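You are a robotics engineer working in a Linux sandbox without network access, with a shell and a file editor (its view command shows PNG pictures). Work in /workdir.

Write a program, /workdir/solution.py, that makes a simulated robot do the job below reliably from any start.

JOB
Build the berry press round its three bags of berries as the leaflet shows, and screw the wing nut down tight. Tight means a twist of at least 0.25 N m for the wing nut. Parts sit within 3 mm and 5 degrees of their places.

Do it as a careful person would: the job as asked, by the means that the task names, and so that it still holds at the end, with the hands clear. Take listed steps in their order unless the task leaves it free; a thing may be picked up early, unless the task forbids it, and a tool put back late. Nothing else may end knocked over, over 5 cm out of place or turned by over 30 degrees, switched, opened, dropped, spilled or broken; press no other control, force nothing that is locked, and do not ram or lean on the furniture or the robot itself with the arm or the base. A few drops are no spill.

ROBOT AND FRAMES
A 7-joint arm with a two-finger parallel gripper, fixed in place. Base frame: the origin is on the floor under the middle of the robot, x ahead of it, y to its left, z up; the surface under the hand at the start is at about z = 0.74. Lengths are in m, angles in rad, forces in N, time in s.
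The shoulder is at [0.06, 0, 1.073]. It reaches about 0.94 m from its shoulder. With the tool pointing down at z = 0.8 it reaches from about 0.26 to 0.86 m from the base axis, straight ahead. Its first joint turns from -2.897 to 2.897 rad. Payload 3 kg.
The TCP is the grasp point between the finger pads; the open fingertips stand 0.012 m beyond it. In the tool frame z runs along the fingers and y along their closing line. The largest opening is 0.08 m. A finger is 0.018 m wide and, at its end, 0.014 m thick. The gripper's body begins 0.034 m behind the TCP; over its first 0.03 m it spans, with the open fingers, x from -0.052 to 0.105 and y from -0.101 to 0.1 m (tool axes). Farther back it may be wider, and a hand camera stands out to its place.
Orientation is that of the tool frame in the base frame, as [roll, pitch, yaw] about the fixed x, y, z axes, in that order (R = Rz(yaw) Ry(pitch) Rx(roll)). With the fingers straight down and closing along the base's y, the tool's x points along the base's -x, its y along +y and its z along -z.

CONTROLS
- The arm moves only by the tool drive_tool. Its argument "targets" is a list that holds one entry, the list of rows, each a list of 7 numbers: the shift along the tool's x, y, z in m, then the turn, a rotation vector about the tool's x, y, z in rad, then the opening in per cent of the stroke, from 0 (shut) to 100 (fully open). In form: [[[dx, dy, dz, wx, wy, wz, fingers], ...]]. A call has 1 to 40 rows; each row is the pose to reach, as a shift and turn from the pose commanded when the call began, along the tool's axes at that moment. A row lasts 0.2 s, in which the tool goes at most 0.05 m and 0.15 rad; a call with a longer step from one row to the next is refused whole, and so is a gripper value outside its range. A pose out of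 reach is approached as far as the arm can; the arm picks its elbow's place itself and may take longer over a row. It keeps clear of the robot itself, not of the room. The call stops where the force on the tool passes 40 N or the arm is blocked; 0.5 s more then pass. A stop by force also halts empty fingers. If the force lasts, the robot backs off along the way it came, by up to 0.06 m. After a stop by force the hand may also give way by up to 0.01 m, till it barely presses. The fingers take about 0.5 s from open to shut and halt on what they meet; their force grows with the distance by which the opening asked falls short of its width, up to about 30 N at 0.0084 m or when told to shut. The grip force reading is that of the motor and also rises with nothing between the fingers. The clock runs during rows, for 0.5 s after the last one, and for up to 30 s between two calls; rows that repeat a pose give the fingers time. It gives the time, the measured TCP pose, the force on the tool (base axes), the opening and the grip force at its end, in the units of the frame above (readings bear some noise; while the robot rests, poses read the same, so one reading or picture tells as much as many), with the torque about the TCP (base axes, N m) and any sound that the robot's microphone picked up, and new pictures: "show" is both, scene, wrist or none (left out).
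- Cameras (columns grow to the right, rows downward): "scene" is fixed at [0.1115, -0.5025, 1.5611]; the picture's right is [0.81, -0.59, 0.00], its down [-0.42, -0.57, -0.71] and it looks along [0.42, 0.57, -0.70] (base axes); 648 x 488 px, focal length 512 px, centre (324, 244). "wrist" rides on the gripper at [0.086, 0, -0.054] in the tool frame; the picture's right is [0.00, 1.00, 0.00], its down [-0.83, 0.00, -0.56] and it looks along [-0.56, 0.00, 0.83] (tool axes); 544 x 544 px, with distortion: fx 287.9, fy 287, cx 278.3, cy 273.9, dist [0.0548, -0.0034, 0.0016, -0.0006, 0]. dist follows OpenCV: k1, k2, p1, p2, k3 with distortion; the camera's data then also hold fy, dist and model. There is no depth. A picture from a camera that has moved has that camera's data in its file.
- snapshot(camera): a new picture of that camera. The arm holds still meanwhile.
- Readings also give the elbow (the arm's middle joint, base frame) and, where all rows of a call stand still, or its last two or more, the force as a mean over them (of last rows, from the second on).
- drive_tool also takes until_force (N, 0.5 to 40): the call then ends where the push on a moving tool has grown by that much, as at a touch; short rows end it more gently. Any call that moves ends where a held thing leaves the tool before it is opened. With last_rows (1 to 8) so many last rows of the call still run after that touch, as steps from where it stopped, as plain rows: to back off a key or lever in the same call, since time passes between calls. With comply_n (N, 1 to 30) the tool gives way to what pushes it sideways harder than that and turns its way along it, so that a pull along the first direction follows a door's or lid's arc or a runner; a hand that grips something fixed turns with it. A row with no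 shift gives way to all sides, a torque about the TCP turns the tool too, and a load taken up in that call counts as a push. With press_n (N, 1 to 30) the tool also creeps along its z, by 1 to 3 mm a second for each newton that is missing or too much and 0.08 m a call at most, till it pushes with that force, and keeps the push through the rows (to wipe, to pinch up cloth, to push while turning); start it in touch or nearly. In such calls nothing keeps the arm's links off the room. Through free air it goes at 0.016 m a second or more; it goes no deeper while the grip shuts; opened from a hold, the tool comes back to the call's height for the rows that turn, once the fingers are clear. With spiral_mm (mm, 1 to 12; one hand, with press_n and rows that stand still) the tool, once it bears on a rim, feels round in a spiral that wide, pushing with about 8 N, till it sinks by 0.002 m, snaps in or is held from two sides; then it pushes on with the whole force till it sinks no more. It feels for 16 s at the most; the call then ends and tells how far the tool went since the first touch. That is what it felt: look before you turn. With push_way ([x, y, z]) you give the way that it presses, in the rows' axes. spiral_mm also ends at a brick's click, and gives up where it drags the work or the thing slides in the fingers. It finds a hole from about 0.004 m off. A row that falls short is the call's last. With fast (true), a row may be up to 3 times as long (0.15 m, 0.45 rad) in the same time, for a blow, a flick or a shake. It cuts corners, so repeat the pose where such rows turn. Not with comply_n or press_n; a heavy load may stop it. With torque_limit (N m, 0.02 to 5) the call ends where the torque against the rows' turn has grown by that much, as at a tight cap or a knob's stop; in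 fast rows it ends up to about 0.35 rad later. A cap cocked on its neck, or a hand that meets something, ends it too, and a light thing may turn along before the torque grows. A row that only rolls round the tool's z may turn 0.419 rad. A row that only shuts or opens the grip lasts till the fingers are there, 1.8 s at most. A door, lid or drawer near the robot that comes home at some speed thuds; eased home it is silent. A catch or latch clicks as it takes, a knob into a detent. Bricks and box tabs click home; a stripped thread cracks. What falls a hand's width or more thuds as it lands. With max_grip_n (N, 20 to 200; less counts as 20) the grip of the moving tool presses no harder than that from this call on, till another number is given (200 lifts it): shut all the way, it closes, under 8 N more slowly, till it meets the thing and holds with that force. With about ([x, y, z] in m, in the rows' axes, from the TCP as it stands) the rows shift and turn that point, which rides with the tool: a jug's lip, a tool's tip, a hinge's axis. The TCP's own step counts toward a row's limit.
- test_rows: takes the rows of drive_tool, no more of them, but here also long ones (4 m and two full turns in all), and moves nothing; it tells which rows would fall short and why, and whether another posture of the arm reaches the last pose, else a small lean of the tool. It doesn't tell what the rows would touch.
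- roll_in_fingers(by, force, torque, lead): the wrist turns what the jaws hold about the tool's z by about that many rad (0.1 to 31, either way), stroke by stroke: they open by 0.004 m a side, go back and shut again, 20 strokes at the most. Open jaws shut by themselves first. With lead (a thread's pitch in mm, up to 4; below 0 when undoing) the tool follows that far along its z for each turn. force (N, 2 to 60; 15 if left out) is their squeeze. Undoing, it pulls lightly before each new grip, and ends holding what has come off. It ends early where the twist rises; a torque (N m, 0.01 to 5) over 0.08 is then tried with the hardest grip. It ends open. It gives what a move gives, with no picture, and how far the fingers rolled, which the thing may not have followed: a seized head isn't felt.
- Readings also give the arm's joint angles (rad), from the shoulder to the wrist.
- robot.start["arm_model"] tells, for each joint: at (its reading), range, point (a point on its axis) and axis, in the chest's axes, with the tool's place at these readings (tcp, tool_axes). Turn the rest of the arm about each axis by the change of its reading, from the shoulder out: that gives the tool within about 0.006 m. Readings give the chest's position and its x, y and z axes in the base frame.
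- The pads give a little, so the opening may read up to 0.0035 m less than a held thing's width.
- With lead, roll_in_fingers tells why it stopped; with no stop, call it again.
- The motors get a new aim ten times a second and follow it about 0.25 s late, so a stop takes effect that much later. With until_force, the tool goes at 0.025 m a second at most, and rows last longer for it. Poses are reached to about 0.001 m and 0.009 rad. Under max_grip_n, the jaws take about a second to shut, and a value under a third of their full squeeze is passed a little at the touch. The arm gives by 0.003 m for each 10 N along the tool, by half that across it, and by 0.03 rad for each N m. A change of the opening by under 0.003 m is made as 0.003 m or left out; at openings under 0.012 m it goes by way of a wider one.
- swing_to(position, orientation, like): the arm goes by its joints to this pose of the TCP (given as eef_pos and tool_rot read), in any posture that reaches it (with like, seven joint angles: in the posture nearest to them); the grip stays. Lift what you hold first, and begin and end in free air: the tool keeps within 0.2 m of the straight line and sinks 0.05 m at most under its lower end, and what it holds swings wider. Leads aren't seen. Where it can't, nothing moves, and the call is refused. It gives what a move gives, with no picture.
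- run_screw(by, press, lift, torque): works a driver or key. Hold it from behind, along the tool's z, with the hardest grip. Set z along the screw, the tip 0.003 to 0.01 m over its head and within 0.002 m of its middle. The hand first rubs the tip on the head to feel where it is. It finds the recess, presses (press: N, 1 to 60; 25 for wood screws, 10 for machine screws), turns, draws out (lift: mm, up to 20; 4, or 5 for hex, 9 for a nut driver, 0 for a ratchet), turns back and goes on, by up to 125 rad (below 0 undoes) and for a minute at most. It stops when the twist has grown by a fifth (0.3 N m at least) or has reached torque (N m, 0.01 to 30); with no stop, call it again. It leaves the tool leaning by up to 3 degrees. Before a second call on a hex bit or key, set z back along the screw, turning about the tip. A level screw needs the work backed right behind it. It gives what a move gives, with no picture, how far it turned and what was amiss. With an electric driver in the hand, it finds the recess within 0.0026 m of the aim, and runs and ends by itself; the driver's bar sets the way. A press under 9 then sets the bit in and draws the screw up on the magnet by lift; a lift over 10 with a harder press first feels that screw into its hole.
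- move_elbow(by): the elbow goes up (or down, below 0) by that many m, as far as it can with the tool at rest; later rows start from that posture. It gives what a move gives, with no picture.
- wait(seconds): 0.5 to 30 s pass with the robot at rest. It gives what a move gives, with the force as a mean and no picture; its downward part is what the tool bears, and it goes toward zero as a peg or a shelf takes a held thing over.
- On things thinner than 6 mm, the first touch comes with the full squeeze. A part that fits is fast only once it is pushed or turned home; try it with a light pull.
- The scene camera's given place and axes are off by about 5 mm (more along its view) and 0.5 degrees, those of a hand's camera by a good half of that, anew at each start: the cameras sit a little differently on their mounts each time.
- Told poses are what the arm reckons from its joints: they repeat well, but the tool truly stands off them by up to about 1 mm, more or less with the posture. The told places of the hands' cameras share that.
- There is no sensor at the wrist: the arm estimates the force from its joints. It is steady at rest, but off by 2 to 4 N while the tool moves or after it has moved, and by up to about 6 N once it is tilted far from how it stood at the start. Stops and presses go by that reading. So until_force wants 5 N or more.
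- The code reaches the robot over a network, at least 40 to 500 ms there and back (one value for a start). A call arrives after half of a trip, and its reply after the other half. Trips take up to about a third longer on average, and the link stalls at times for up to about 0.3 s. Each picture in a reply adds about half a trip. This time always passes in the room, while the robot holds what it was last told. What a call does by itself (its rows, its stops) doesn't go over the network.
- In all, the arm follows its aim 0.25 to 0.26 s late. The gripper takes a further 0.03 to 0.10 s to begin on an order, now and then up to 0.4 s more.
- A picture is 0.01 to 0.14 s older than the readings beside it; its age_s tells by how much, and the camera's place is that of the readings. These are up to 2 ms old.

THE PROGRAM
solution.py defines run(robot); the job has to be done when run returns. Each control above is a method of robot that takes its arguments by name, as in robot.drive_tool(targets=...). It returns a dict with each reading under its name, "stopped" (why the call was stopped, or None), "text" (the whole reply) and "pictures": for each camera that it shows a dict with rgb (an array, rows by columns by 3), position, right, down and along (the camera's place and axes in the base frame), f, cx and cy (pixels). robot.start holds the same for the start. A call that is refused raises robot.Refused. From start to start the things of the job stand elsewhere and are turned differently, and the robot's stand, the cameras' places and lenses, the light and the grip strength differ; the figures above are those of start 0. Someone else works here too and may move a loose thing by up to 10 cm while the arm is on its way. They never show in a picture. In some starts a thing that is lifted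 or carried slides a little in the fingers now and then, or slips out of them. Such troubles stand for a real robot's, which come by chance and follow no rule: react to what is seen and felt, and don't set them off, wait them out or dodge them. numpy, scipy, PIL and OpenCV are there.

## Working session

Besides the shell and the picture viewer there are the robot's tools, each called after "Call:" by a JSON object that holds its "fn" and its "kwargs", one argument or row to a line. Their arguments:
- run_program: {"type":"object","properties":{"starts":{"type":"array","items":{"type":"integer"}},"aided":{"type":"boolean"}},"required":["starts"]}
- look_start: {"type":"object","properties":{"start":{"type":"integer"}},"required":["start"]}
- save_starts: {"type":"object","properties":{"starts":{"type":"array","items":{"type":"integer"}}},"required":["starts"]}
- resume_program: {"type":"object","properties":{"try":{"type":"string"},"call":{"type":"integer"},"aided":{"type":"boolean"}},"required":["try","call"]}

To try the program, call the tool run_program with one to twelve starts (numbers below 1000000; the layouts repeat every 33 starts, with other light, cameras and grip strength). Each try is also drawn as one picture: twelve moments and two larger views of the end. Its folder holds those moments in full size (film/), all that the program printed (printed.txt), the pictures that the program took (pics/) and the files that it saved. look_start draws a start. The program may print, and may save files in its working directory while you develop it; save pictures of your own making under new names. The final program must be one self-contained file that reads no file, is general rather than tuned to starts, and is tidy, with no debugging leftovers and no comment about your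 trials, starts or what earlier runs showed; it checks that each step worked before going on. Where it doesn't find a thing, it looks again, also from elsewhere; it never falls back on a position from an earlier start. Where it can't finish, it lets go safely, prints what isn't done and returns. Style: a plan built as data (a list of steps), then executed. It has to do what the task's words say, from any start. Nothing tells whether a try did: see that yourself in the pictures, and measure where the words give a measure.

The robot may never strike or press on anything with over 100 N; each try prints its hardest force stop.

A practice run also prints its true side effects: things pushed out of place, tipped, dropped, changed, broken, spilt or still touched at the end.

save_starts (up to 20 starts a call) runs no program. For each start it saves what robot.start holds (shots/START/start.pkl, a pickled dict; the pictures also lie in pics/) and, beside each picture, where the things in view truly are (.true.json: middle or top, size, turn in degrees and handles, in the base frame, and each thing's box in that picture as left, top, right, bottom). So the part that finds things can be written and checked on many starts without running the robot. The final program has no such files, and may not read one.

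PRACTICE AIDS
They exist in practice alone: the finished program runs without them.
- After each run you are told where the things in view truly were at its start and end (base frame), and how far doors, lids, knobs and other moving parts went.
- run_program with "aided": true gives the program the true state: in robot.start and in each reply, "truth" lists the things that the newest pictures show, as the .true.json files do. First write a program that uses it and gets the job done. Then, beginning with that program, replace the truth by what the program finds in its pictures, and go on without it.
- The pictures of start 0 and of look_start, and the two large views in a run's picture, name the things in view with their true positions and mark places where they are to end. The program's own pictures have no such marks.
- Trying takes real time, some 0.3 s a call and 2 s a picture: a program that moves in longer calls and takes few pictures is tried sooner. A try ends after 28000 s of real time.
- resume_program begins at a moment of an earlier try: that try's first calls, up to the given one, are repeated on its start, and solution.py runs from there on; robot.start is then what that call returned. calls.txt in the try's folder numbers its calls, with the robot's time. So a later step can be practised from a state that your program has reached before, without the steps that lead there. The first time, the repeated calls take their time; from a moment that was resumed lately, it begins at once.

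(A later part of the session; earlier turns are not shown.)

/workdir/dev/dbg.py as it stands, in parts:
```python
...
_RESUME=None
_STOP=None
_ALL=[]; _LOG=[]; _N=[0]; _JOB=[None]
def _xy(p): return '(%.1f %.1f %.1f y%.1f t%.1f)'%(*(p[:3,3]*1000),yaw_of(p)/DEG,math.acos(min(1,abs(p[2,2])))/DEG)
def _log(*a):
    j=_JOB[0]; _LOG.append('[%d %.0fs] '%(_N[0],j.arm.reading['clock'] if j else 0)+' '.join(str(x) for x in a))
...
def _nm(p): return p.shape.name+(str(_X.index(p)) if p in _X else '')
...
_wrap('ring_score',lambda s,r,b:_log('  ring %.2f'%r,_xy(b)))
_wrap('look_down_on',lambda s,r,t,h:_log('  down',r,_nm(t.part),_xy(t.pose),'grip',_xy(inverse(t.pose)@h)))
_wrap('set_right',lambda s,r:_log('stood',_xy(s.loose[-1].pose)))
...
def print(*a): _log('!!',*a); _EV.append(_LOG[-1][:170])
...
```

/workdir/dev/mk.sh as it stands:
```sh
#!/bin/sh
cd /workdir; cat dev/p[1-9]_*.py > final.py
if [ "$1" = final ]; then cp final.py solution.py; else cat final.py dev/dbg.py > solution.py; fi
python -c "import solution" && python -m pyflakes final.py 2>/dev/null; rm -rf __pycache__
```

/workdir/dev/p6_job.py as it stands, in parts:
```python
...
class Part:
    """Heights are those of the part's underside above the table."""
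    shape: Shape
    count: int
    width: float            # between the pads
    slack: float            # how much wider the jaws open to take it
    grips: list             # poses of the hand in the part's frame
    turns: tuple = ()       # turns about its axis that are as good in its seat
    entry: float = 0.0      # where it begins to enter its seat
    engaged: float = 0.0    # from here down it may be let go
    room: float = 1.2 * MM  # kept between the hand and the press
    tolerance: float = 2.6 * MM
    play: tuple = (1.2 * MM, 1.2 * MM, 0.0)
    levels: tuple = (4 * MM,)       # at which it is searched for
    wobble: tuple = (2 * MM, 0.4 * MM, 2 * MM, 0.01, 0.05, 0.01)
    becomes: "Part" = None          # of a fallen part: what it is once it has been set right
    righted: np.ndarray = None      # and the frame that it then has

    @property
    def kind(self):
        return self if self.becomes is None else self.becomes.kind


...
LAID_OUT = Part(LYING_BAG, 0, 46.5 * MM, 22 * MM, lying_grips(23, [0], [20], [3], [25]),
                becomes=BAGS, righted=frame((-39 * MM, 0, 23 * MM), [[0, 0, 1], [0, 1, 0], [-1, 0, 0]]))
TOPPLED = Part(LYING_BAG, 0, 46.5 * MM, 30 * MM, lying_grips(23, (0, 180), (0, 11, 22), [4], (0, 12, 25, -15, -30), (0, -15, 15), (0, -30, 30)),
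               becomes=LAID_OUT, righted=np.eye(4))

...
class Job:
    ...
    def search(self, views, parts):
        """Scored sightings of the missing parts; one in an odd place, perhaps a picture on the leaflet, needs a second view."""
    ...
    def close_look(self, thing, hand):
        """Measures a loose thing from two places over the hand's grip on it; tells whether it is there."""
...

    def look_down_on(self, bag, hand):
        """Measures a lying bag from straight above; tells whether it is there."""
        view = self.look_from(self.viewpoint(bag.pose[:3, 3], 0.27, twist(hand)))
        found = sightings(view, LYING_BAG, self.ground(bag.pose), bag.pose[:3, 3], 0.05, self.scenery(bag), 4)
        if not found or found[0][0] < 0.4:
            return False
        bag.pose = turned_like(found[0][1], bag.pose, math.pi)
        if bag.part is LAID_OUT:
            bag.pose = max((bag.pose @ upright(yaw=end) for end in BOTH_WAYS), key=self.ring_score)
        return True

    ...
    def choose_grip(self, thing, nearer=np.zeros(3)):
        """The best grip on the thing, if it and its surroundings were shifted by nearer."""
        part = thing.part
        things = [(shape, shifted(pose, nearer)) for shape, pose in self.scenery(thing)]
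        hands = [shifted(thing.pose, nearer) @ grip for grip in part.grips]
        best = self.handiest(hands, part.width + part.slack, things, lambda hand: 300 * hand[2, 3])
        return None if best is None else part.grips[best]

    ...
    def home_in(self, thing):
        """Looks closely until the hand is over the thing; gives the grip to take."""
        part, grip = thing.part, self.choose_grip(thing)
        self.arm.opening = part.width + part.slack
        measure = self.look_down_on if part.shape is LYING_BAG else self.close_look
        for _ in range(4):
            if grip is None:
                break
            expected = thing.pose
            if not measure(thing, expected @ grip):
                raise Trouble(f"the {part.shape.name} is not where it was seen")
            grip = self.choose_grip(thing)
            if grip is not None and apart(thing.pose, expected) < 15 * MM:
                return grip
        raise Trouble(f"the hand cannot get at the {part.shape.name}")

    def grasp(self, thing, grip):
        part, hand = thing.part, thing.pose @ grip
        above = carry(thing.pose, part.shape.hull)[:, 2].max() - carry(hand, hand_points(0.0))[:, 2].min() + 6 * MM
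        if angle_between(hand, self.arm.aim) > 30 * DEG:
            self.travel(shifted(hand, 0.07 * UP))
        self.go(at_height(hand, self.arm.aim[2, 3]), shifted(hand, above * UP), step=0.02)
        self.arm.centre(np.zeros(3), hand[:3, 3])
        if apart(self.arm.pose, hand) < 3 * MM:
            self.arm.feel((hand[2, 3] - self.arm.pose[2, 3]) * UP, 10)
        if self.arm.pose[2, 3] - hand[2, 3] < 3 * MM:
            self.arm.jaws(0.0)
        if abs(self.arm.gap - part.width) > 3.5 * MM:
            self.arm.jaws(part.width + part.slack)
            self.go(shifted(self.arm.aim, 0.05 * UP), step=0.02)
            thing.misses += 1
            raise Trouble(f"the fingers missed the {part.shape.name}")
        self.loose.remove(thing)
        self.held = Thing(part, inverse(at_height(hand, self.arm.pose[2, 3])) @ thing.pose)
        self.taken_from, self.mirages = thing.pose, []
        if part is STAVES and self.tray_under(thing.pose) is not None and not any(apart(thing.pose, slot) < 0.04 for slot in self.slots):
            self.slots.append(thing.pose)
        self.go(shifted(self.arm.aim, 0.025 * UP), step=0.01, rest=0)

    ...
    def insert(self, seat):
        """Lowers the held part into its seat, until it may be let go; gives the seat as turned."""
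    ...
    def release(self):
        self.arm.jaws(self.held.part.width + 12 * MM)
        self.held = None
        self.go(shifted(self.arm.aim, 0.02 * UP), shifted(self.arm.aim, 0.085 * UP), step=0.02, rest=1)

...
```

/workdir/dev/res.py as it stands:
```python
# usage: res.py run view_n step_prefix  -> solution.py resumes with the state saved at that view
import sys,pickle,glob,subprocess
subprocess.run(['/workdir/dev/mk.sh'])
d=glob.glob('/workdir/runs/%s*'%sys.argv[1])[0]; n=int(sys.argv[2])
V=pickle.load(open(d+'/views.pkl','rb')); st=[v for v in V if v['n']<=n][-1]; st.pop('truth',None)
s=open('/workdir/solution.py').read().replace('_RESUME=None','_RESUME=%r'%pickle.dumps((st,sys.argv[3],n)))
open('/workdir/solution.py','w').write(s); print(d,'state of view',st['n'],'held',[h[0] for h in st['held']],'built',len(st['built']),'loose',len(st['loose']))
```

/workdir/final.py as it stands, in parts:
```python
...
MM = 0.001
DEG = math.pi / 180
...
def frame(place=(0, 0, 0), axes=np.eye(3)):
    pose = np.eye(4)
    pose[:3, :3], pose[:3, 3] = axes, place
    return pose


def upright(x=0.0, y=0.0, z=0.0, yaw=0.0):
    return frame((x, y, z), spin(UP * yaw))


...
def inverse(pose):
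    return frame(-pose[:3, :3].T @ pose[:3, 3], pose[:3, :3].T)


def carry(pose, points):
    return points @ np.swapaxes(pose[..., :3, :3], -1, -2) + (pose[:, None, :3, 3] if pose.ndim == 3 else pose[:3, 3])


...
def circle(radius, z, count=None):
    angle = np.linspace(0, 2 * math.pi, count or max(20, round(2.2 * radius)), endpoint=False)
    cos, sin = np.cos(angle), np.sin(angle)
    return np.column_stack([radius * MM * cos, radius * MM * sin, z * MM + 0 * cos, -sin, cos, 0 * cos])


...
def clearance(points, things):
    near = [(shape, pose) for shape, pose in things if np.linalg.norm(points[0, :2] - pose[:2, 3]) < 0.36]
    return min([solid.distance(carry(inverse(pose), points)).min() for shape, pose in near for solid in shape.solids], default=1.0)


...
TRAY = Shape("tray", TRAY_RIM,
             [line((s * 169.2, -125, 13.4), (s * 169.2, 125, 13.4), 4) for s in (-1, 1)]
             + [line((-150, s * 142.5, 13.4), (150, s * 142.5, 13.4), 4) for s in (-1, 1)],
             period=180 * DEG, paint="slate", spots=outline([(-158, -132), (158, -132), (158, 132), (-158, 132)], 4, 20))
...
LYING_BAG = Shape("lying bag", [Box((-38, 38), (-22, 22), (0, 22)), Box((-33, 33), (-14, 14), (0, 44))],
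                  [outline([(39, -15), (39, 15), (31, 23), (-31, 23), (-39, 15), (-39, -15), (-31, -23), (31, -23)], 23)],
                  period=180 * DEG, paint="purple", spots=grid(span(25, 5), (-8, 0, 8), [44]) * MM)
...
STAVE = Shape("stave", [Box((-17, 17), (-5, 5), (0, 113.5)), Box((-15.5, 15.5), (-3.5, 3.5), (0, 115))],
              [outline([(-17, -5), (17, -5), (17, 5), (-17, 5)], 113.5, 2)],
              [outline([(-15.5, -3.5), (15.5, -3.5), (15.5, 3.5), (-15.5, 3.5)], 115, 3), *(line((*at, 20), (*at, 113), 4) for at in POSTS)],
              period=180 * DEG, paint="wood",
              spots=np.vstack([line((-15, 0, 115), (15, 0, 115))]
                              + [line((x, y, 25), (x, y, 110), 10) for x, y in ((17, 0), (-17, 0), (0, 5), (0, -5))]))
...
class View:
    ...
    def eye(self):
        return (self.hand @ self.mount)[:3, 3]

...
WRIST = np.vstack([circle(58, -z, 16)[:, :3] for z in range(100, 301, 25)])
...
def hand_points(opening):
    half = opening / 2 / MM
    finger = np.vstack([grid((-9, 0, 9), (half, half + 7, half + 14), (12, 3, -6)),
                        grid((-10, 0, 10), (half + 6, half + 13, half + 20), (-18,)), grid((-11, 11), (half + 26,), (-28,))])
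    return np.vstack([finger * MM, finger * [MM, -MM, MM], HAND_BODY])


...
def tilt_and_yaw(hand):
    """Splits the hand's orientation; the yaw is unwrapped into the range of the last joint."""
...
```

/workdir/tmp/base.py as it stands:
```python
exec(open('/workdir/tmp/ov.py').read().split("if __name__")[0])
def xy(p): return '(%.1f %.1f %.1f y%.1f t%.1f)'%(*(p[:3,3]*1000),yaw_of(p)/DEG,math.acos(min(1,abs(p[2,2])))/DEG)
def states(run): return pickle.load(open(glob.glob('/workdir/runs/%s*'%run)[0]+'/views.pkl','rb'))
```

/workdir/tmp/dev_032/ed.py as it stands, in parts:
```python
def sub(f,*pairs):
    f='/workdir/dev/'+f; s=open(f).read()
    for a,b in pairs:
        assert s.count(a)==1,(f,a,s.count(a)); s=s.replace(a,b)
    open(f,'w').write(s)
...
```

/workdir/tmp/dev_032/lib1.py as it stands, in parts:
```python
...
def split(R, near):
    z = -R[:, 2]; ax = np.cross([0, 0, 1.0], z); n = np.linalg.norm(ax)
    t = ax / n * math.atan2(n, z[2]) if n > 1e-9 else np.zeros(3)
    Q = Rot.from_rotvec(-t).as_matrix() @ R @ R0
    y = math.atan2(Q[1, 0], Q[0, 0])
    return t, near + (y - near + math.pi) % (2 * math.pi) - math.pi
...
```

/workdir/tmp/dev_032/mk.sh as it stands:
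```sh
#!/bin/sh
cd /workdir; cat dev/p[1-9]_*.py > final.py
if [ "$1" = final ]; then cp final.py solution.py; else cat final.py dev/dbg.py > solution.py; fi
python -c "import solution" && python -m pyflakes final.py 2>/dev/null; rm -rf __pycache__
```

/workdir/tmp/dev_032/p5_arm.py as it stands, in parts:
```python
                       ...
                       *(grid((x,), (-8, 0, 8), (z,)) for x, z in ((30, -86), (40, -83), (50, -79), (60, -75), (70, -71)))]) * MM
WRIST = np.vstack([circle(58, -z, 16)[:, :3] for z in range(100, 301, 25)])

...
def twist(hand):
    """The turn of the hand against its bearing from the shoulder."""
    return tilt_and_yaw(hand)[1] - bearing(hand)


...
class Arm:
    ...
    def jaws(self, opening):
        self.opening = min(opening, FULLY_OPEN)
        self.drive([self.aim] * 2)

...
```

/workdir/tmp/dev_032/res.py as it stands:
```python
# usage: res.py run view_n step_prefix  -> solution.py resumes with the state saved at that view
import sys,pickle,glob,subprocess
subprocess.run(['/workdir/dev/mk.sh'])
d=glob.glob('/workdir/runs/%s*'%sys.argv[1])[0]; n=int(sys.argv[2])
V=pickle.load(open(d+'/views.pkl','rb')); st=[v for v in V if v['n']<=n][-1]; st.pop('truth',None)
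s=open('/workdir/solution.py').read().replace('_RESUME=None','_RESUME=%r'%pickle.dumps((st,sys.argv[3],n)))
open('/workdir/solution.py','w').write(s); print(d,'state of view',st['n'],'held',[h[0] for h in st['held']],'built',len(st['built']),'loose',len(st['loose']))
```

```bash
cd /workdir && grep -vE "track pan" runs/033_start107/log.txt | cut -c1-230 | tail -62; grep -E "^(7[0-9]|8[0-9]|9[0-9]) " runs/033_start107/all.txt | cut -c1-210
```

```text
[35 0s]   stop {'seconds': 0.5} [0.6817, 0.4008, 0.8834] F [-1.4, -1.4, 2.7] T [0.29, -0.11, -0.12] gap 0.0681  
[36 113s] STEP stand bag 2 between the ribs
[40 119s]   close False bag (681.4 400.8 744.0 y0.0 t0.0) hand (681.1 400.8 882.8 y139.9 t13.1)
[40 119s] !! stand bag 2 between the ribs: the bag is not where it was seen
[46 138s] stock False pan (601.5 86.7 740.0 y-178.7 t0.0) trays ['(577.0 -205.1 740.0 y0.7 t0.0)', '(574.6 394.7 740.0 y2.4 t0.0)'] ['hoop(646 -159 744)', 'washer(568 -302 744)', 'block(654 -296 744)', 'board(486 -144 744)', 'stav
[62 182s] stock True pan (601.5 86.7 740.0 y-178.7 t0.0) trays ['(576.5 -204.9 740.0 y0.7 t0.0)', '(574.6 394.7 740.0 y2.4 t0.0)'] ['hoop(646 -159 744)', 'stave(501 393 744)', 'washer(571 -300 744)', 'board(486 -144 744)', 'stave(
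[66 221s]   tri bag 0.72 (683.7 310.4 744.2 y0.0 t0.7)
[66 221s]   tri bag 0.16 (665.3 310.5 738.4 y0.0 t0.1)
[66 221s]   close True bag (683.9 309.6 744.0 y-0.0 t0.0) hand (683.7 309.2 882.9 y-129.8 t13.1)
[72 235s]   track bag held 0.63 n 129 [-0.2 -0.4 -0.3] [-0.7  0.1 -0.2]
[72 235s]   held (-15.6 0.5 67.0 y-129.4 t12.9)
[75 239s]   stop {'until_force': 9.0} [0.6345, 0.0875, 0.8451] F [-0.9, -1.2, 1.5] T [0.15, 0.05, 0.13] gap 0.0459 stopped in row 11: touch; the commanded pose now lies on the row's line, as far along as the tool got 
[75 243s]   in (-0.4 -0.1 0.3 y0.0 t0.3) F [-0.9, -1.2, 1.5]
[78 247s]   track bag  0.77 n 136 [ 0.3 -0.2  0. ] [-0. -0. -0.]
[78 247s] STEP stand bag 3 between the ribs
[80 253s]   down True lying bag3 (655.5 498.3 744.0 y99.9 t0.0) grip (-2.2 1.4 26.9 y146.7 t14.9)
[85 268s] !! stand bag 3 between the ribs: the fingers missed the lying bag
[87 271s]   down True lying bag3 (654.0 496.8 744.0 y94.3 t0.0) grip (2.2 -1.0 26.9 y153.1 t14.9)
[92 285s] !! stand bag 3 between the ribs: the fingers missed the lying bag
[94 288s]   down True lying bag3 (654.5 497.2 744.0 y89.8 t0.0) grip (-0.4 0.4 27.0 y154.5 t0.0)
[102 308s] !! stand bag 3 between the ribs: the fingers missed the lying bag
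[104 311s]   down True lying bag3 (654.9 499.0 744.0 y84.1 t0.0) grip (-1.8 0.2 27.0 y155.7 t0.0)
[109 326s] !! stand bag 3 between the ribs: the fingers missed the lying bag
[111 328s]   down True lying bag3 (655.2 496.0 744.0 y78.6 t0.0) grip (2.3 0.2 26.9 y153.7 t13.7)
[114 339s]   stop {'until_force': 10} [0.6595, 0.5163, 0.7796] F [0.0, -3.1, 2.6] T [0.14, 0.1, -0.08] gap 0.077 stopped in row 17: touch; the commanded pose now lies on the row's line, as far along as the tool got 
[116 347s] !! stand bag 3 between the ribs: the fingers missed the lying bag
[118 349s]   stop {'position': [0.4389220807072253, 0.32621780569507086, 1.153], 'orientation': [-3.141592653589793, 2.220446049250313e-16, -2.430798776870998], 'like': [0.7107938767187953, 0.2, 0.0, 1.8, 0.0, 1.1, 2.2204460492503
[120 362s]   down True lying bag3 (655.9 499.8 744.0 y78.3 t0.0) grip (16.3 0.1 26.6 y-35.9 t25.7)
[128 382s] !! stand bag 3 between the ribs: the fingers missed the lying bag
[130 385s]   down True lying bag3 (656.3 496.6 744.0 y80.2 t0.0) grip (23.4 0.3 26.6 y-38.0 t25.7)
[134 394s]   stop {'until_force': 10} [0.6607, 0.517, 0.7794] F [-0.5, -2.1, 0.0] T [0.18, -0.03, 0.05] gap 0.0766 stopped in row 17: touch; the commanded pose now lies on the row's line, as far along as the tool got 
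[136 402s] !! stand bag 3 between the ribs: the fingers missed the lying bag
[138 406s]   down False lying bag3 (656.3 496.6 744.0 y80.2 t0.0) grip (20.3 0.1 26.6 y-36.1 t25.7)
[138 406s] !! stand bag 3 between the ribs: the lying bag is not where it was seen
[144 420s] stock False pan (601.1 86.8 740.0 y-178.9 t0.0) trays ['(576.8 -204.8 740.0 y0.8 t0.0)', '(575.7 394.6 740.0 y3.1 t0.0)'] ['hoop(646 -159 744)', 'washer(568 -302 744)', 'block(654 -296 744)', 'board(487 -144 744)', 'sta
[160 467s] stock False pan (601.1 86.8 740.0 y-178.9 t0.0) trays ['(576.4 -205.2 740.0 y0.8 t0.0)', '(575.7 394.6 740.0 y3.1 t0.0)'] ['hoop(646 -159 744)', 'washer(571 -300 744)', 'stave(501 392 744)', 'board(485 -144 744)', 'stav
[160 467s] !! stand bag 3 between the ribs: no bag is to be seen
[166 511s] stock False pan (601.1 86.8 740.0 y-178.9 t0.0) trays ['(576.5 -204.5 740.0 y0.8 t0.0)', '(577.0 395.4 740.0 y2.6 t0.0)'] ['hoop(645 -158 744)', 'washer(568 -302 744)', 'block(654 -295 744)', 'board(487 -144 744)', 'sta
[182 561s] stock True pan (601.1 86.8 740.0 y-178.9 t0.0) trays ['(576.5 -205.3 740.0 y0.8 t0.0)', '(577.0 395.4 740.0 y2.6 t0.0)'] ['hoop(645 -158 744)', 'stave(501 393 744)', 'washer(571 -300 744)', 'board(485 -145 744)', 'stave
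[184 599s]   down True lying bag3 (656.9 499.6 744.0 y81.0 t0.0) grip (20.5 -0.0 26.6 y-37.0 t25.7)
[190 618s] !! stand bag 3 between the ribs: the fingers missed the lying bag
[190 618s] STEP let go
[191 621s] !! Not done: stand bag 3 between the ribs; stand stave 1 in its socket
70 231.3 drive_tool n3 last[5.6, 0.0, -24.4, 0.0, -0.0, 0.0, 0.0] {} -> [683.7, 309.4, 837.4] rpy[0.1, -13.0, 49.7] F[-0.4, -0.7, 0.4] T[0.14, 0.03, 0.01] gap 0.0459 J[0.19, 0.91, 0.41, 1.32, -0.43, 1.21, -0.18
71 235.1 drive_tool n14 last[237.8, -105.7, -135.5, -2.0, -0.0, 8.5, 0.0] {} -> [635.1, 87.0, 1023.6] rpy[-0.1, -13.0, 41.2] F[-0.8, -1.6, 1.1] T[0.25, -0.05, -0.11] gap 0.0459 J[-0.16, 0.27, 0.38, 1.82, -0.22,
73 238.7 drive_tool n9 last[-34.8, 0.5, 151.5, 0.7, -0.1, 0.3, 0.0] {} -> [634.8, 87.6, 867.6] rpy[0.5, -12.9, 41.0] F[-0.1, -2.5, -1.0] T[0.24, 0.2, -0.04] gap 0.0459 J[-0.15, 0.5, 0.36, 1.93, -0.35, 0.96, -0.
75 243.2 drive_tool n11 last[-5.8, 0.3, 25.1, -0.0, -0.0, 0.0, 0.0] {'until_force': 9.0} -> [634.5, 87.5, 845.1] rpy[0.5, -12.9, 41.0] F[-0.9, -1.2, 1.5] T[0.15, 0.05, 0.13] gap 0.0459 J[-0.14, 0.54, 0.34, 1.93
76 244.8 drive_tool n2 last[0.0, 0.0, 0.0, 0.0, 0.0, 0.0, 73.1] {} -> [634.5, 87.6, 845.1] rpy[0.5, -12.9, 41.0] F[-0.5, -1.2, 1.1] T[0.18, 0.04, 0.14] gap 0.0588 J[-0.14, 0.54, 0.34, 1.93, -0.38, 0.92, -0.28] 
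77 247.4 drive_tool n8 last[19.0, -1.1, -82.8, 0.0, 0.0, 0.0, 73.1] {} -> [634.3, 87.8, 929.9] rpy[0.5, -12.9, 41.0] F[0.4, -1.5, 1.0] T[0.09, 0.11, 0.02] gap 0.0588 J[-0.16, 0.39, 0.38, 1.92, -0.3, 1.08, -0.35
79 253.2 drive_tool n18 last[-271.9, 294.5, -85.6, 2.2, -12.9, -26.2, 95.6] {} -> [655.7, 496.4, 948.9] rpy[-0.1, 0.1, 67.1] F[-1.3, -2.1, 2.4] T[0.28, 0.06, 0.14] gap 0.0770 J[0.43, 0.95, 0.48, 1.01, -0.4, 1.2
81 257.9 drive_tool n11 last[-2.1, 1.4, 139.0, 13.1, 7.2, -0.9, 95.6] {} -> [654.6, 499.1, 810.1] rpy[12.9, -7.1, 67.6] F[-0.4, -1.4, 0.0] T[0.04, -0.02, 0.12] gap 0.0770 J[0.56, 1.14, 0.34, 0.98, -0.63, 1.14, 
82 262.2 drive_tool n16 last[-4.9, 8.8, 37.9, -0.0, -0.0, 0.0, 95.6] {'until_force': 10} -> [654.8, 499.0, 771.1] rpy[12.9, -7.1, 67.6] F[-0.5, -2.6, 1.3] T[0.34, -0.06, 0.15] gap 0.0770 J[0.58, 1.22, 0.32, 0.9
83 264.3 drive_tool n2 last[0.0, 0.0, 0.0, 0.0, 0.0, 0.0, 0.0] {} -> [654.8, 499.2, 771.1] rpy[12.9, -7.1, 67.6] F[-0.4, -2.1, 1.9] T[0.33, -0.04, 0.14] gap 0.0566 J[0.58, 1.22, 0.32, 0.93, -0.64, 1.1, -0.18] 
84 265.9 drive_tool n2 last[0.0, 0.0, 0.0, 0.0, 0.0, 0.0, 95.6] {} -> [654.7, 499.1, 771.1] rpy[12.9, -7.1, 67.6] F[-0.4, -2.6, 1.8] T[0.35, -0.05, 0.12] gap 0.0766 J[0.58, 1.22, 0.32, 0.93, -0.64, 1.1, -0.18] 
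85 267.7 drive_tool n4 last[6.2, -11.2, -48.3, 0.0, 0.0, 0.0, 95.6] {} -> [654.9, 499.6, 820.5] rpy[12.9, -7.1, 67.6] F[0.8, -1.4, 1.4] T[0.05, 0.2, 0.12] gap 0.0766 J[0.57, 1.12, 0.34, 0.98, -0.62, 1.15, -0.19
86 270.6 drive_tool n8 last[15.1, -29.1, -123.9, -13.0, -7.2, 0.1, 95.6] {} -> [655.3, 500.0, 948.7] rpy[-0.2, -0.1, 68.2] F[0.6, -0.4, 0.4] T[0.09, 0.14, 0.05] gap 0.0766 J[0.44, 0.96, 0.48, 0.98, -0.4, 1.28, 
88 275.3 drive_tool n11 last[3.3, 0.1, 142.8, 0.1, -0.0, 3.8, 95.6] {} -> [653.7, 496.8, 806.1] rpy[0.1, 0.0, 64.4] F[1.7, -0.4, 3.4] T[0.18, 0.31, 0.03] gap 0.0766 J[0.44, 1.14, 0.44, 1.04, -0.46, 1.05, -0.25]
89 279.3 drive_tool n15 last[0.0, 0.0, 35.1, -0.0, 0.0, 0.0, 95.6] {'until_force': 10} -> [654.3, 496.7, 770.9] rpy[0.1, 0.0, 64.4] F[-1.0, -1.6, 0.4] T[0.15, 0.15, 0.09] gap 0.0766 J[0.46, 1.21, 0.42, 1.0, -0.
90 281.4 drive_tool n2 last[0.0, 0.0, 0.0, 0.0, 0.0, 0.0, 0.0] {} -> [653.9, 496.9, 770.9] rpy[-0.1, 0.1, 64.4] F[-0.2, -1.2, 1.5] T[0.16, 0.26, 0.1] gap 0.0570 J[0.46, 1.21, 0.42, 1.0, -0.46, 1.02, -0.25] 
91 283.0 drive_tool n2 last[0.0, 0.0, 0.0, 0.0, 0.0, 0.0, 95.6] {} -> [653.9, 496.9, 770.9] rpy[0.0, 0.1, 64.4] F[0.0, -1.4, 1.4] T[0.16, 0.27, 0.1] gap 0.0762 J[0.46, 1.21, 0.42, 1.0, -0.46, 1.02, -0.25] 
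92 284.9 drive_tool n4 last[-0.0, -0.0, -50.0, 0.0, 0.0, 0.0, 95.6] {} -> [654.4, 496.5, 820.8] rpy[0.0, 0.1, 64.4] F[0.7, -0.5, 1.0] T[0.17, 0.32, 0.06] gap 0.0762 J[0.44, 1.11, 0.44, 1.05, -0.45, 1.07, -0.25]
93 287.7 drive_tool n8 last[-1.4, 0.5, -127.9, -0.0, 0.0, 0.0, 95.6] {} -> [654.3, 498.5, 949.0] rpy[-0.1, 0.1, 64.4] F[-0.2, -0.9, 0.1] T[0.34, 0.2, 0.03] gap 0.0762 J[0.44, 0.95, 0.47, 1.0, -0.39, 1.26, -0.28
95 292.5 drive_tool n11 last[1.0, -0.8, 142.9, 0.0, 0.0, 4.6, 95.6] {} -> [654.5, 496.7, 806.0] rpy[-0.1, 0.1, 59.9] F[0.0, -1.3, 2.0] T[0.2, -0.04, 0.03] gap 0.0762 J[0.44, 1.14, 0.43, 1.04, -0.45, 1.05, -0.17
96 294.4 drive_tool n4 last[-0.5, 0.3, 0.0, 0.0, 0.0, 0.0, 95.6] {} -> [654.7, 498.1, 806.2] rpy[-0.1, 0.1, 59.9] F[0.4, -1.7, 0.4] T[0.19, -0.04, 0.01] gap 0.0762 J[0.45, 1.14, 0.43, 1.03, -0.45, 1.06, -0.18] 
97 296.2 drive_tool n4 last[0.9, -0.3, -0.0, 0.0, 0.0, 0.0, 95.6] {} -> [654.7, 496.7, 806.1] rpy[-0.1, 0.1, 59.9] F[-0.2, -2.4, 4.0] T[0.4, -0.02, 0.02] gap 0.0762 J[0.45, 1.14, 0.43, 1.03, -0.45, 1.05, -0.18]
98 297.9 drive_tool n4 last[-0.4, 0.5, 0.0, 0.0, 0.0, 0.0, 95.6] {} -> [654.4, 497.8, 806.2] rpy[-0.1, 0.1, 59.9] F[0.2, -0.2, 2.4] T[0.15, 0.02, 0.07] gap 0.0762 J[0.45, 1.14, 0.43, 1.03, -0.45, 1.06, -0.17] 
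99 302.1 drive_tool n15 last[0.0, 0.0, 35.2, -0.0, 0.0, 0.0, 95.6] {'until_force': 10} -> [654.1, 497.3, 771.0] rpy[-0.1, 0.1, 59.9] F[0.1, -0.2, 0.2] T[0.09, 0.19, 0.25] gap 0.0762 J[0.46, 1.21, 0.41, 1.0, -0.
```

```bash
cd /workdir && cat > tmp/b2.py <<'E'
exec(open('/workdir/tmp/base.py').read())
import re
ST=[(STAVE,upright(x,y,0.744,2*DEG)) for x,y in ((.581,.496),(.583,.446),(.585,.396),(.587,.346),(.589,.296))]
tray=upright(.575,.396,.74,2*DEG)
for l in open('runs/033_start107/all.txt'):
    if 'until_force' in l and int(l.split()[0])>80:
        p=np.array(eval(re.search(r'-> (\[.*?\])',l).group(1)))*MM; r=np.array(eval(re.search(r'rpy(\[.*?\])',l).group(1)))*DEG+[math.pi,0,math.pi]
        H=frame(p,Rotation.from_euler('xyz',r).as_matrix()); P=carry(H,hand_points(0.0766))
        print(l.split()[0],np.round(p*1000),np.round(tilt_and_yaw(H)[0]/DEG),'hand',[round(clearance(P,[s])*1000) for s in ST],'wrist',[round(clearance(carry(H,WRIST),[s])*1000) for s in ST],'tray %.0f'%(clearance(P,[(TRAY,tray)])*1000),'bag %.0f'%(1000*clearance(P,[(LYING_BAG,upright(.656,.498,.744,78*DEG))])),'stopped' in l)
E
python tmp/b2.py; grep -E "stock" runs/033_start107/log.txt | cut -c1-12,120-560; python tmp/ov.py 033_start107 tmp/o.png 80 111 120 130 138 184
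```

```text
82 [655. 499. 771.] [-11.  -9.   0.] hand [5, 6, 12, 59, 108] wrist [5, 28, 68, 116, 165] tray 11 bag 11 False
89 [654. 497. 771.] [-0. -0.  0.] hand [3, 12, 6, 48, 96] wrist [12, 19, 53, 97, 145] tray 10 bag 12 False
99 [654. 497. 771.] [ 0.  0. -0.] hand [6, 6, 5, 49, 98] wrist [13, 19, 53, 99, 144] tray 7 bag 10 False
106 [656. 498. 771.] [11.  8. -0.] hand [9, 9, 3, 46, 96] wrist [26, 22, 45, 86, 130] tray 17 bag 6 False
114 [660. 516. 780.] [25. -5.  0.] hand [10, 9, 45, 90, 139] wrist [15, 4, 30, 66, 109] tray 21 bag 5 True
125 [660. 520. 771.] [25. -6.  0.] hand [13, 12, 48, 94, 143] wrist [6, 8, 30, 66, 109] tray 13 bag 1 False
134 [661. 517. 779.] [25. -5.  0.] hand [10, 11, 47, 91, 139] wrist [15, 3, 30, 67, 110] tray 21 bag 6 True
187 [656. 489. 771.] [ 0. -0.  0.] hand [9, 2, -2, 48, 98] wrist [14, 17, 48, 90, 137] tray 8 bag 7 False
[46 138s] sty2.4 t0.0)'] ['hoop(646 -159 744)', 'washer(568 -302 744)', 'block(654 -296 744)', 'board(486 -144 744)', 'stave(501 392 744)', 'stave(588 345 744)', 'stave(586 395 744)', 'stave(503 342 744)', 'stave(499 442 744)', 'stave(589 295 744)', 'stave(584 446 744)', 'nut(484 -281 744)', 'bag(684 309 744)', 'stave(497 492 744)', 'stave(505 292 744)', 'stave(582 496 744)']
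[62 182s] st2.4 t0.0)'] ['hoop(646 -159 744)', 'stave(501 393 744)', 'washer(571 -300 744)', 'board(486 -144 744)', 'stave(499 443 744)', 'stave(584 446 744)', 'block(654 -296 744)', 'stave(581 496 744)', 'stave(588 345 744)', 'stave(586 395 744)', 'stave(503 342 744)', 'stave(589 296 744)', 'nut(484 -281 744)', 'bag(684 309 744)', 'stave(504 293 744)', 'stave(497 492 744)', 'lying bag3(655 495 744)']
[144 420s] s y3.1 t0.0)'] ['hoop(646 -159 744)', 'washer(568 -302 744)', 'block(654 -296 744)', 'board(487 -144 744)', 'stave(501 392 744)', 'stave(588 345 744)', 'stave(503 342 744)', 'stave(499 442 744)', 'stave(589 295 744)', 'stave(584 445 744)', 'stave(584 388 744)', 'nut(484 -281 744)', 'stave(497 492 744)', 'stave(505 292 744)', 'stave(582 496 744)']
[160 467s] s y3.1 t0.0)'] ['hoop(646 -159 744)', 'washer(571 -300 744)', 'stave(501 392 744)', 'board(485 -144 744)', 'stave(499 442 744)', 'block(654 -296 744)', 'stave(584 446 744)', 'stave(588 345 744)', 'stave(582 496 744)', 'stave(503 342 744)', 'stave(590 296 744)', 'nut(484 -281 744)', 'stave(584 388 744)', 'stave(505 293 744)', 'stave(497 492 744)']
[166 511s] s y2.6 t0.0)'] ['hoop(645 -158 744)', 'washer(568 -302 744)', 'block(654 -295 744)', 'board(487 -144 744)', 'stave(501 392 744)', 'stave(588 346 744)', 'stave(503 342 744)', 'stave(584 388 744)', 'stave(499 442 744)', 'stave(589 295 744)', 'stave(584 446 744)', 'nut(484 -281 744)', 'stave(497 493 744)', 'stave(505 292 744)', 'stave(581 496 744)']
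[182 561s] sy2.6 t0.0)'] ['hoop(645 -158 744)', 'stave(501 393 744)', 'washer(571 -300 744)', 'board(485 -145 744)', 'stave(499 443 744)', 'block(654 -295 744)', 'stave(584 446 744)', 'stave(582 496 744)', 'stave(588 346 744)', 'stave(503 343 744)', 'stave(589 296 744)', 'stave(584 388 744)', 'nut(484 -282 744)', 'stave(497 493 744)', 'stave(505 293 744)', 'lying bag3(657 500 744)']
```

View /workdir/tmp/o.png

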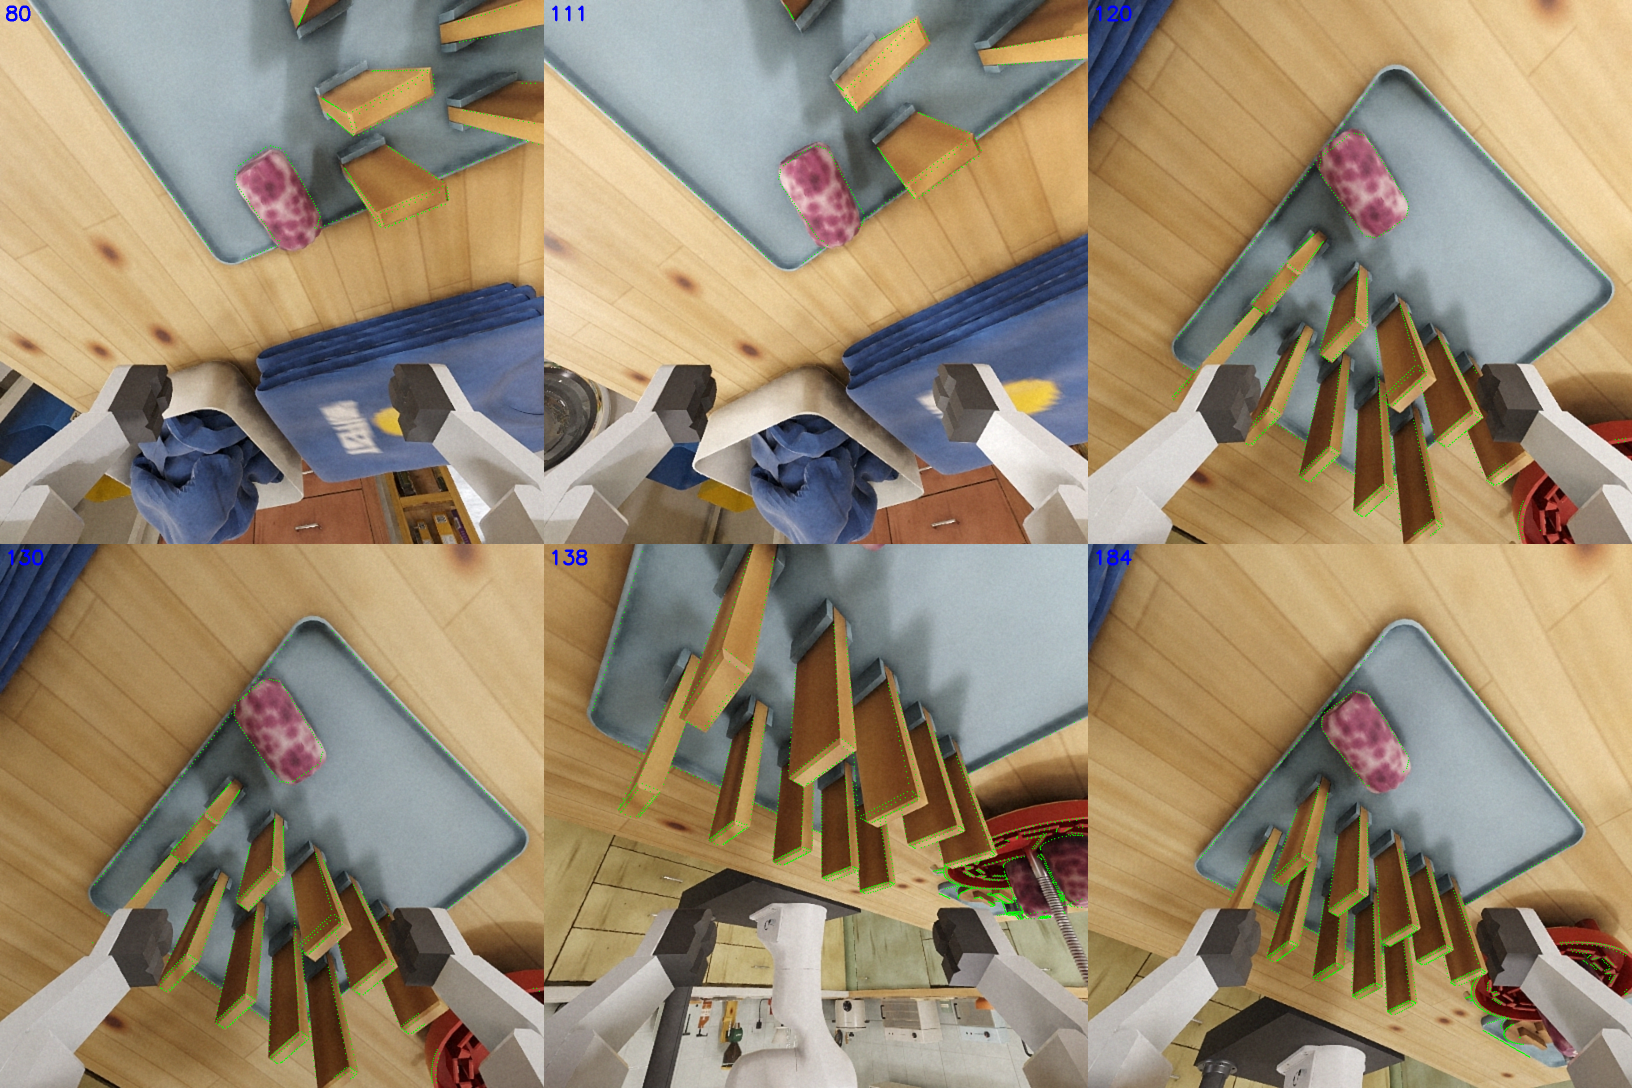

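```bash
cd /workdir && python - <<'E'
import sys; sys.path.insert(0,'dev')
from ed import *
sub('p5_arm.py',('WRIST = np.vstack([circle(58, -z, 16)[:, :3] for z in range(100, 301, 25)])','WRIST = np.vstack([circle(58, -z, 32)[:, :3] for z in (100, 112, *range(125, 301, 25))])'))
sub('p6_job.py',('''    becomes: "Part" = None ''','''    askew: float = 0.0              # how much wider it may be where it is taken at a slant
    becomes: "Part" = None '''),
('''               becomes=LAID_OUT, righted=np.eye(4))''','''               askew=16 * MM, becomes=LAID_OUT, righted=np.eye(4))'''),
('''        if abs(self.arm.gap - part.width) > 3.5 * MM:
            self.arm.jaws(part.width + part.slack)''','''        if not -3.5 * MM < self.arm.gap - part.width < 3.5 * MM + part.askew:
            self.arm.jaws(part.width + part.slack)'''),
('''        self.arm.jaws(self.held.part.width + 12 * MM)
        self.held = None''','''        self.arm.jaws(self.held.part.width + self.held.part.askew + 12 * MM)
        self.held = None'''),
('''things, lambda hand: 300 * hand[2, 3])
''','''things,
                             lambda hand: 300 * hand[2, 3] + max(0.0, 10 * MM - clearance(carry(hand, WRIST), things)) / MM)
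'''),
('''    def look_down_on(self, bag, hand):''','''    def look_down_on(self, bag):'''),
('0.27, twist(hand)))','0.27, 160 * DEG))'),
('''        measure = self.look_down_on if part.shape is LYING_BAG else self.close_look
''',''),
('''            if not measure(thing, expected @ grip):''','''            if not (self.look_down_on(thing) if part.shape is LYING_BAG else self.close_look(thing, expected @ grip)):'''))
s=open('dev/dbg.py').read()
s=s.replace("lambda s,r,t,h:_log('  down',r,_nm(t.part),_xy(t.pose),'grip',_xy(inverse(t.pose)@h)))","lambda s,r,t:_log('  down',r,_nm(t.part),_xy(t.pose)))")
open('dev/dbg.py','w').write(s)
E
python dev/res.py 033_start107 78 'stand bag 3'; head -3 runs/033_start107/calls.txt; sed -n 70,82p runs/033_start107/calls.txt; grep -n "^7[5-9] " runs/033_start107/all.txt | cut -c1-60
```

```text
/workdir/runs/033_start107 state of view 78 held [] built 1 loose 16
1 5.8 s drive_tool
2 6.3 s snapshot
3 10.2 s drive_tool
70 227.4 s drive_tool
71 229.6 s drive_tool
72 231.3 s drive_tool
73 235.1 s drive_tool
74 235.5 s snapshot
75 238.7 s drive_tool
76 239.3 s snapshot
77 243.2 s drive_tool
78 244.8 s drive_tool
79 247.4 s drive_tool
80 248.0 s snapshot
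81 253.2 s drive_tool
82 253.8 s snapshot
23:75 243.2 drive_tool n11 last[-5.8, 0.3, 25.1, -0.0, -0.0,
24:76 244.8 drive_tool n2 last[0.0, 0.0, 0.0, 0.0, 0.0, 0.0,
25:77 247.4 drive_tool n8 last[19.0, -1.1, -82.8, 0.0, 0.0, 
26:79 253.2 drive_tool n18 last[-271.9, 294.5, -85.6, 2.2, -
```

```bash
cd /workdir && python dev/res.py 033_start107 80 'stand bag 3' && sed -i 's/^_STOP=None/_STOP="stand stave 2"/' solution.py
```

```text
/workdir/runs/033_start107 state of view 80 held [] built 2 loose 16
```

Call:
{"fn": "resume_program", "kwargs": {
  "try": "033_start107",
  "call": 80
}}

```text
start 107: the program ran to its end; ended at 436 s after 75 calls; force stops 1, the hardest at 40 N; side effects: none; picture: runs/034_start107/film.png
truly, at the start (base frame, m): berry press pan middle [0.586, 0.087, 0.837], turned -89.0 degrees; muslin berry bag middle [0.676, 0.49, 0.783], turned -88.0 degrees; muslin berry bag middle [0.68, 0.4, 0.783], turned -88.0 degrees; muslin berry bag middle [0.683, 0.31, 0.783], turned -88.0 degrees; press stave middle [0.496, 0.492, 0.801], turned -88.0 degrees; press stave middle [0.498, 0.442, 0.801], turned -88.0 degrees; press stave middle [0.5, 0.392, 0.801], turned -88.0 degrees; press stave middle [0.502, 0.343, 0.801], turned -88.0 degrees; press stave middle [0.504, 0.293, 0.801], turned -88.0 degrees; press stave middle [0.581, 0.496, 0.801], turned -88.0 degrees; press stave middle [0.583, 0.446, 0.801], turned -88.0 degrees; press stave middle [0.585, 0.396, 0.801], turned -88.0 degrees; press stave middle [0.587, 0.346, 0.801], turned -88.0 degrees; press stave middle [0.589, 0.296, 0.801], turned -88.0 degrees; basket hoop middle [0.645, -0.158, 0.754], turned -89.0 degrees; pressing board middle [0.485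, -0.143, 0.758], turned -89.0 degrees
truly, at the end (base frame, m): berry press pan middle [0.586, 0.087, 0.837], turned -89.0 degrees; muslin berry bag middle [0.585, 0.057, 0.815], turned 43.0 degrees; muslin berry bag middle [0.583, 0.117, 0.815], turned 69.0 degrees; muslin berry bag middle [0.635, 0.088, 0.815], turned -96.0 degrees; press stave middle [0.496, 0.492, 0.801], turned -88.0 degrees; press stave middle [0.498, 0.442, 0.801], turned -88.0 degrees; press stave middle [0.5, 0.393, 0.801], turned -88.0 degrees; press stave middle [0.502, 0.343, 0.801], turned -88.0 degrees; press stave middle [0.531, 0.086, 0.833], turned -179.0 degrees; press stave middle [0.581, 0.496, 0.801], turned -88.0 degrees; press stave middle [0.583, 0.446, 0.801], turned -88.0 degrees; press stave middle [0.585, 0.396, 0.801], turned -88.0 degrees; press stave middle [0.587, 0.346, 0.801], turned -88.0 degrees; press stave middle [0.589, 0.296, 0.801], turned -88.0 degrees; basket hoop middle [0.645, -0.158, 0.754], turned -89.0 degrees; pressing board middle [0.485, -0.143, 0.758], turned -89.0 degrees
[155 436s] !! The press is built and the wing nut is tight.
cpu 6
```

```bash
cd /workdir && grep -vE "track pan" runs/034_start107/log.txt | cut -c1-200 | tail -42
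```

```text
[81 0s]   stop {'seconds': 0.5} [0.6345, 0.0879, 0.93] F [0.4, -1.5, 1.1] T [0.08, 0.12, 0.02] gap 0.0588  
[82 250s] STEP stand bag 3 between the ribs
[84 258s]   down True lying bag3 (654.0 502.1 744.0 y98.7 t0.0)
[93 284s]   stop {'until_force': 7} [0.3694, 0.1395, 0.768] F [-0.1, -1.0, -0.9] T [0.17, 0.12, 0.02] gap 0.0559 stopped in row 6: the force on the tool passed its limit at 40 N (the readings are from
[96 292s] stood (370.0 140.0 740.0 y150.0 t0.0)
[100 300s]   stop {'position': [0.5067517372511097, 0.22452813913430864, 1.153], 'orientation': [-3.141592653589793, 2.220446049250313e-16, -2.67588379898054], 'like': [0.4657088546092531, 0.2, 0.0, 1
[102 309s]   ring 0.95 (373.5 135.0 740.0 y143.5 t0.0)
[104 312s]   stop {'position': [0.5074255115488512, 0.22318246260682942, 1.153], 'orientation': [-3.141592653589793, 4.440892098500626e-16, -2.6788936619878587], 'like': [0.4626989916019343, 0.2, 0.0,
[106 321s]   ring 0.21 (373.5 135.0 740.0 y-36.5 t0.0)
[106 321s]   down True lying bag2 (373.5 135.0 740.0 y143.5 t0.0)
[114 344s]   stop {'position': [0.5078595364332226, 0.2223102238445615, 1.153], 'orientation': [-3.141592653589793, 2.220446049250313e-16, -2.68084217768856], 'like': [0.46075047590123347, 0.2, 0.0, 1
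[118 356s]   stop {'until_force': 7} [0.3702, 0.1419, 0.7999] F [-0.5, -0.8, 3.9] T [0.52, 0.24, 0.23] gap 0.0451 stopped in row 6: touch; the commanded pose now lies on the row's line, as far along a
[121 366s] stood (370.0 140.0 740.0 y-70.0 t0.0)
[125 372s]   tri bag 0.70 (371.1 139.5 740.2 y0.0 t0.2)
[125 372s]   tri bag 0.20 (361.7 143.5 740.0 y0.0 t0.8)
[125 372s]   close True bag (371.3 139.8 740.0 y-70.0 t0.0) hand (369.5 139.7 879.1 y-70.0 t13.0)
[131 386s]   track bag held 0.67 n 128 [ 0.4 -0.1 -0.7] [-0.1  0.5 -0. ]
[131 386s]   held (-14.8 -0.0 67.6 y-0.0 t12.5)
[134 394s]   in (0.1 -0.1 0.6 y0.3 t0.1) F [-0.2, -2.7, 3.5]
[137 398s]   track bag  0.75 n 99 [-0.9  0.9  0. ] [-0.  0. -0.]
[137 398s] STEP stand stave 1 in its socket
[141 407s]   tri stave 0.69 (504.7 292.7 744.3 y2.4 t0.1)
[141 407s]   tri stave 0.69 (504.7 292.7 744.3 y2.4 t0.1)
[141 407s]   close True stave (504.7 292.6 744.0 y2.4 t0.0) hand (504.2 292.7 930.8 y2.3 t0.2)
[148 422s]   track stave held 0.79 n 69 [ 0.7 -0.1 -1.1] [ 0.1 -0.7 -0.1]
[148 422s]   held (0.5 -0.4 115.8 y-0.1 t0.3)
[151 429s]   in (0.6 0.4 8.6 y0.1 t0.0) F [1.1, -2.1, 2.1]
[154 433s]   track stave  0.86 n 118 [-0.1 -0.4  1.5] [ 0.1  0.  -0.2]
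[154 433s] STEP let go
[155 436s] !! The press is built and the wing nut is tight.
```

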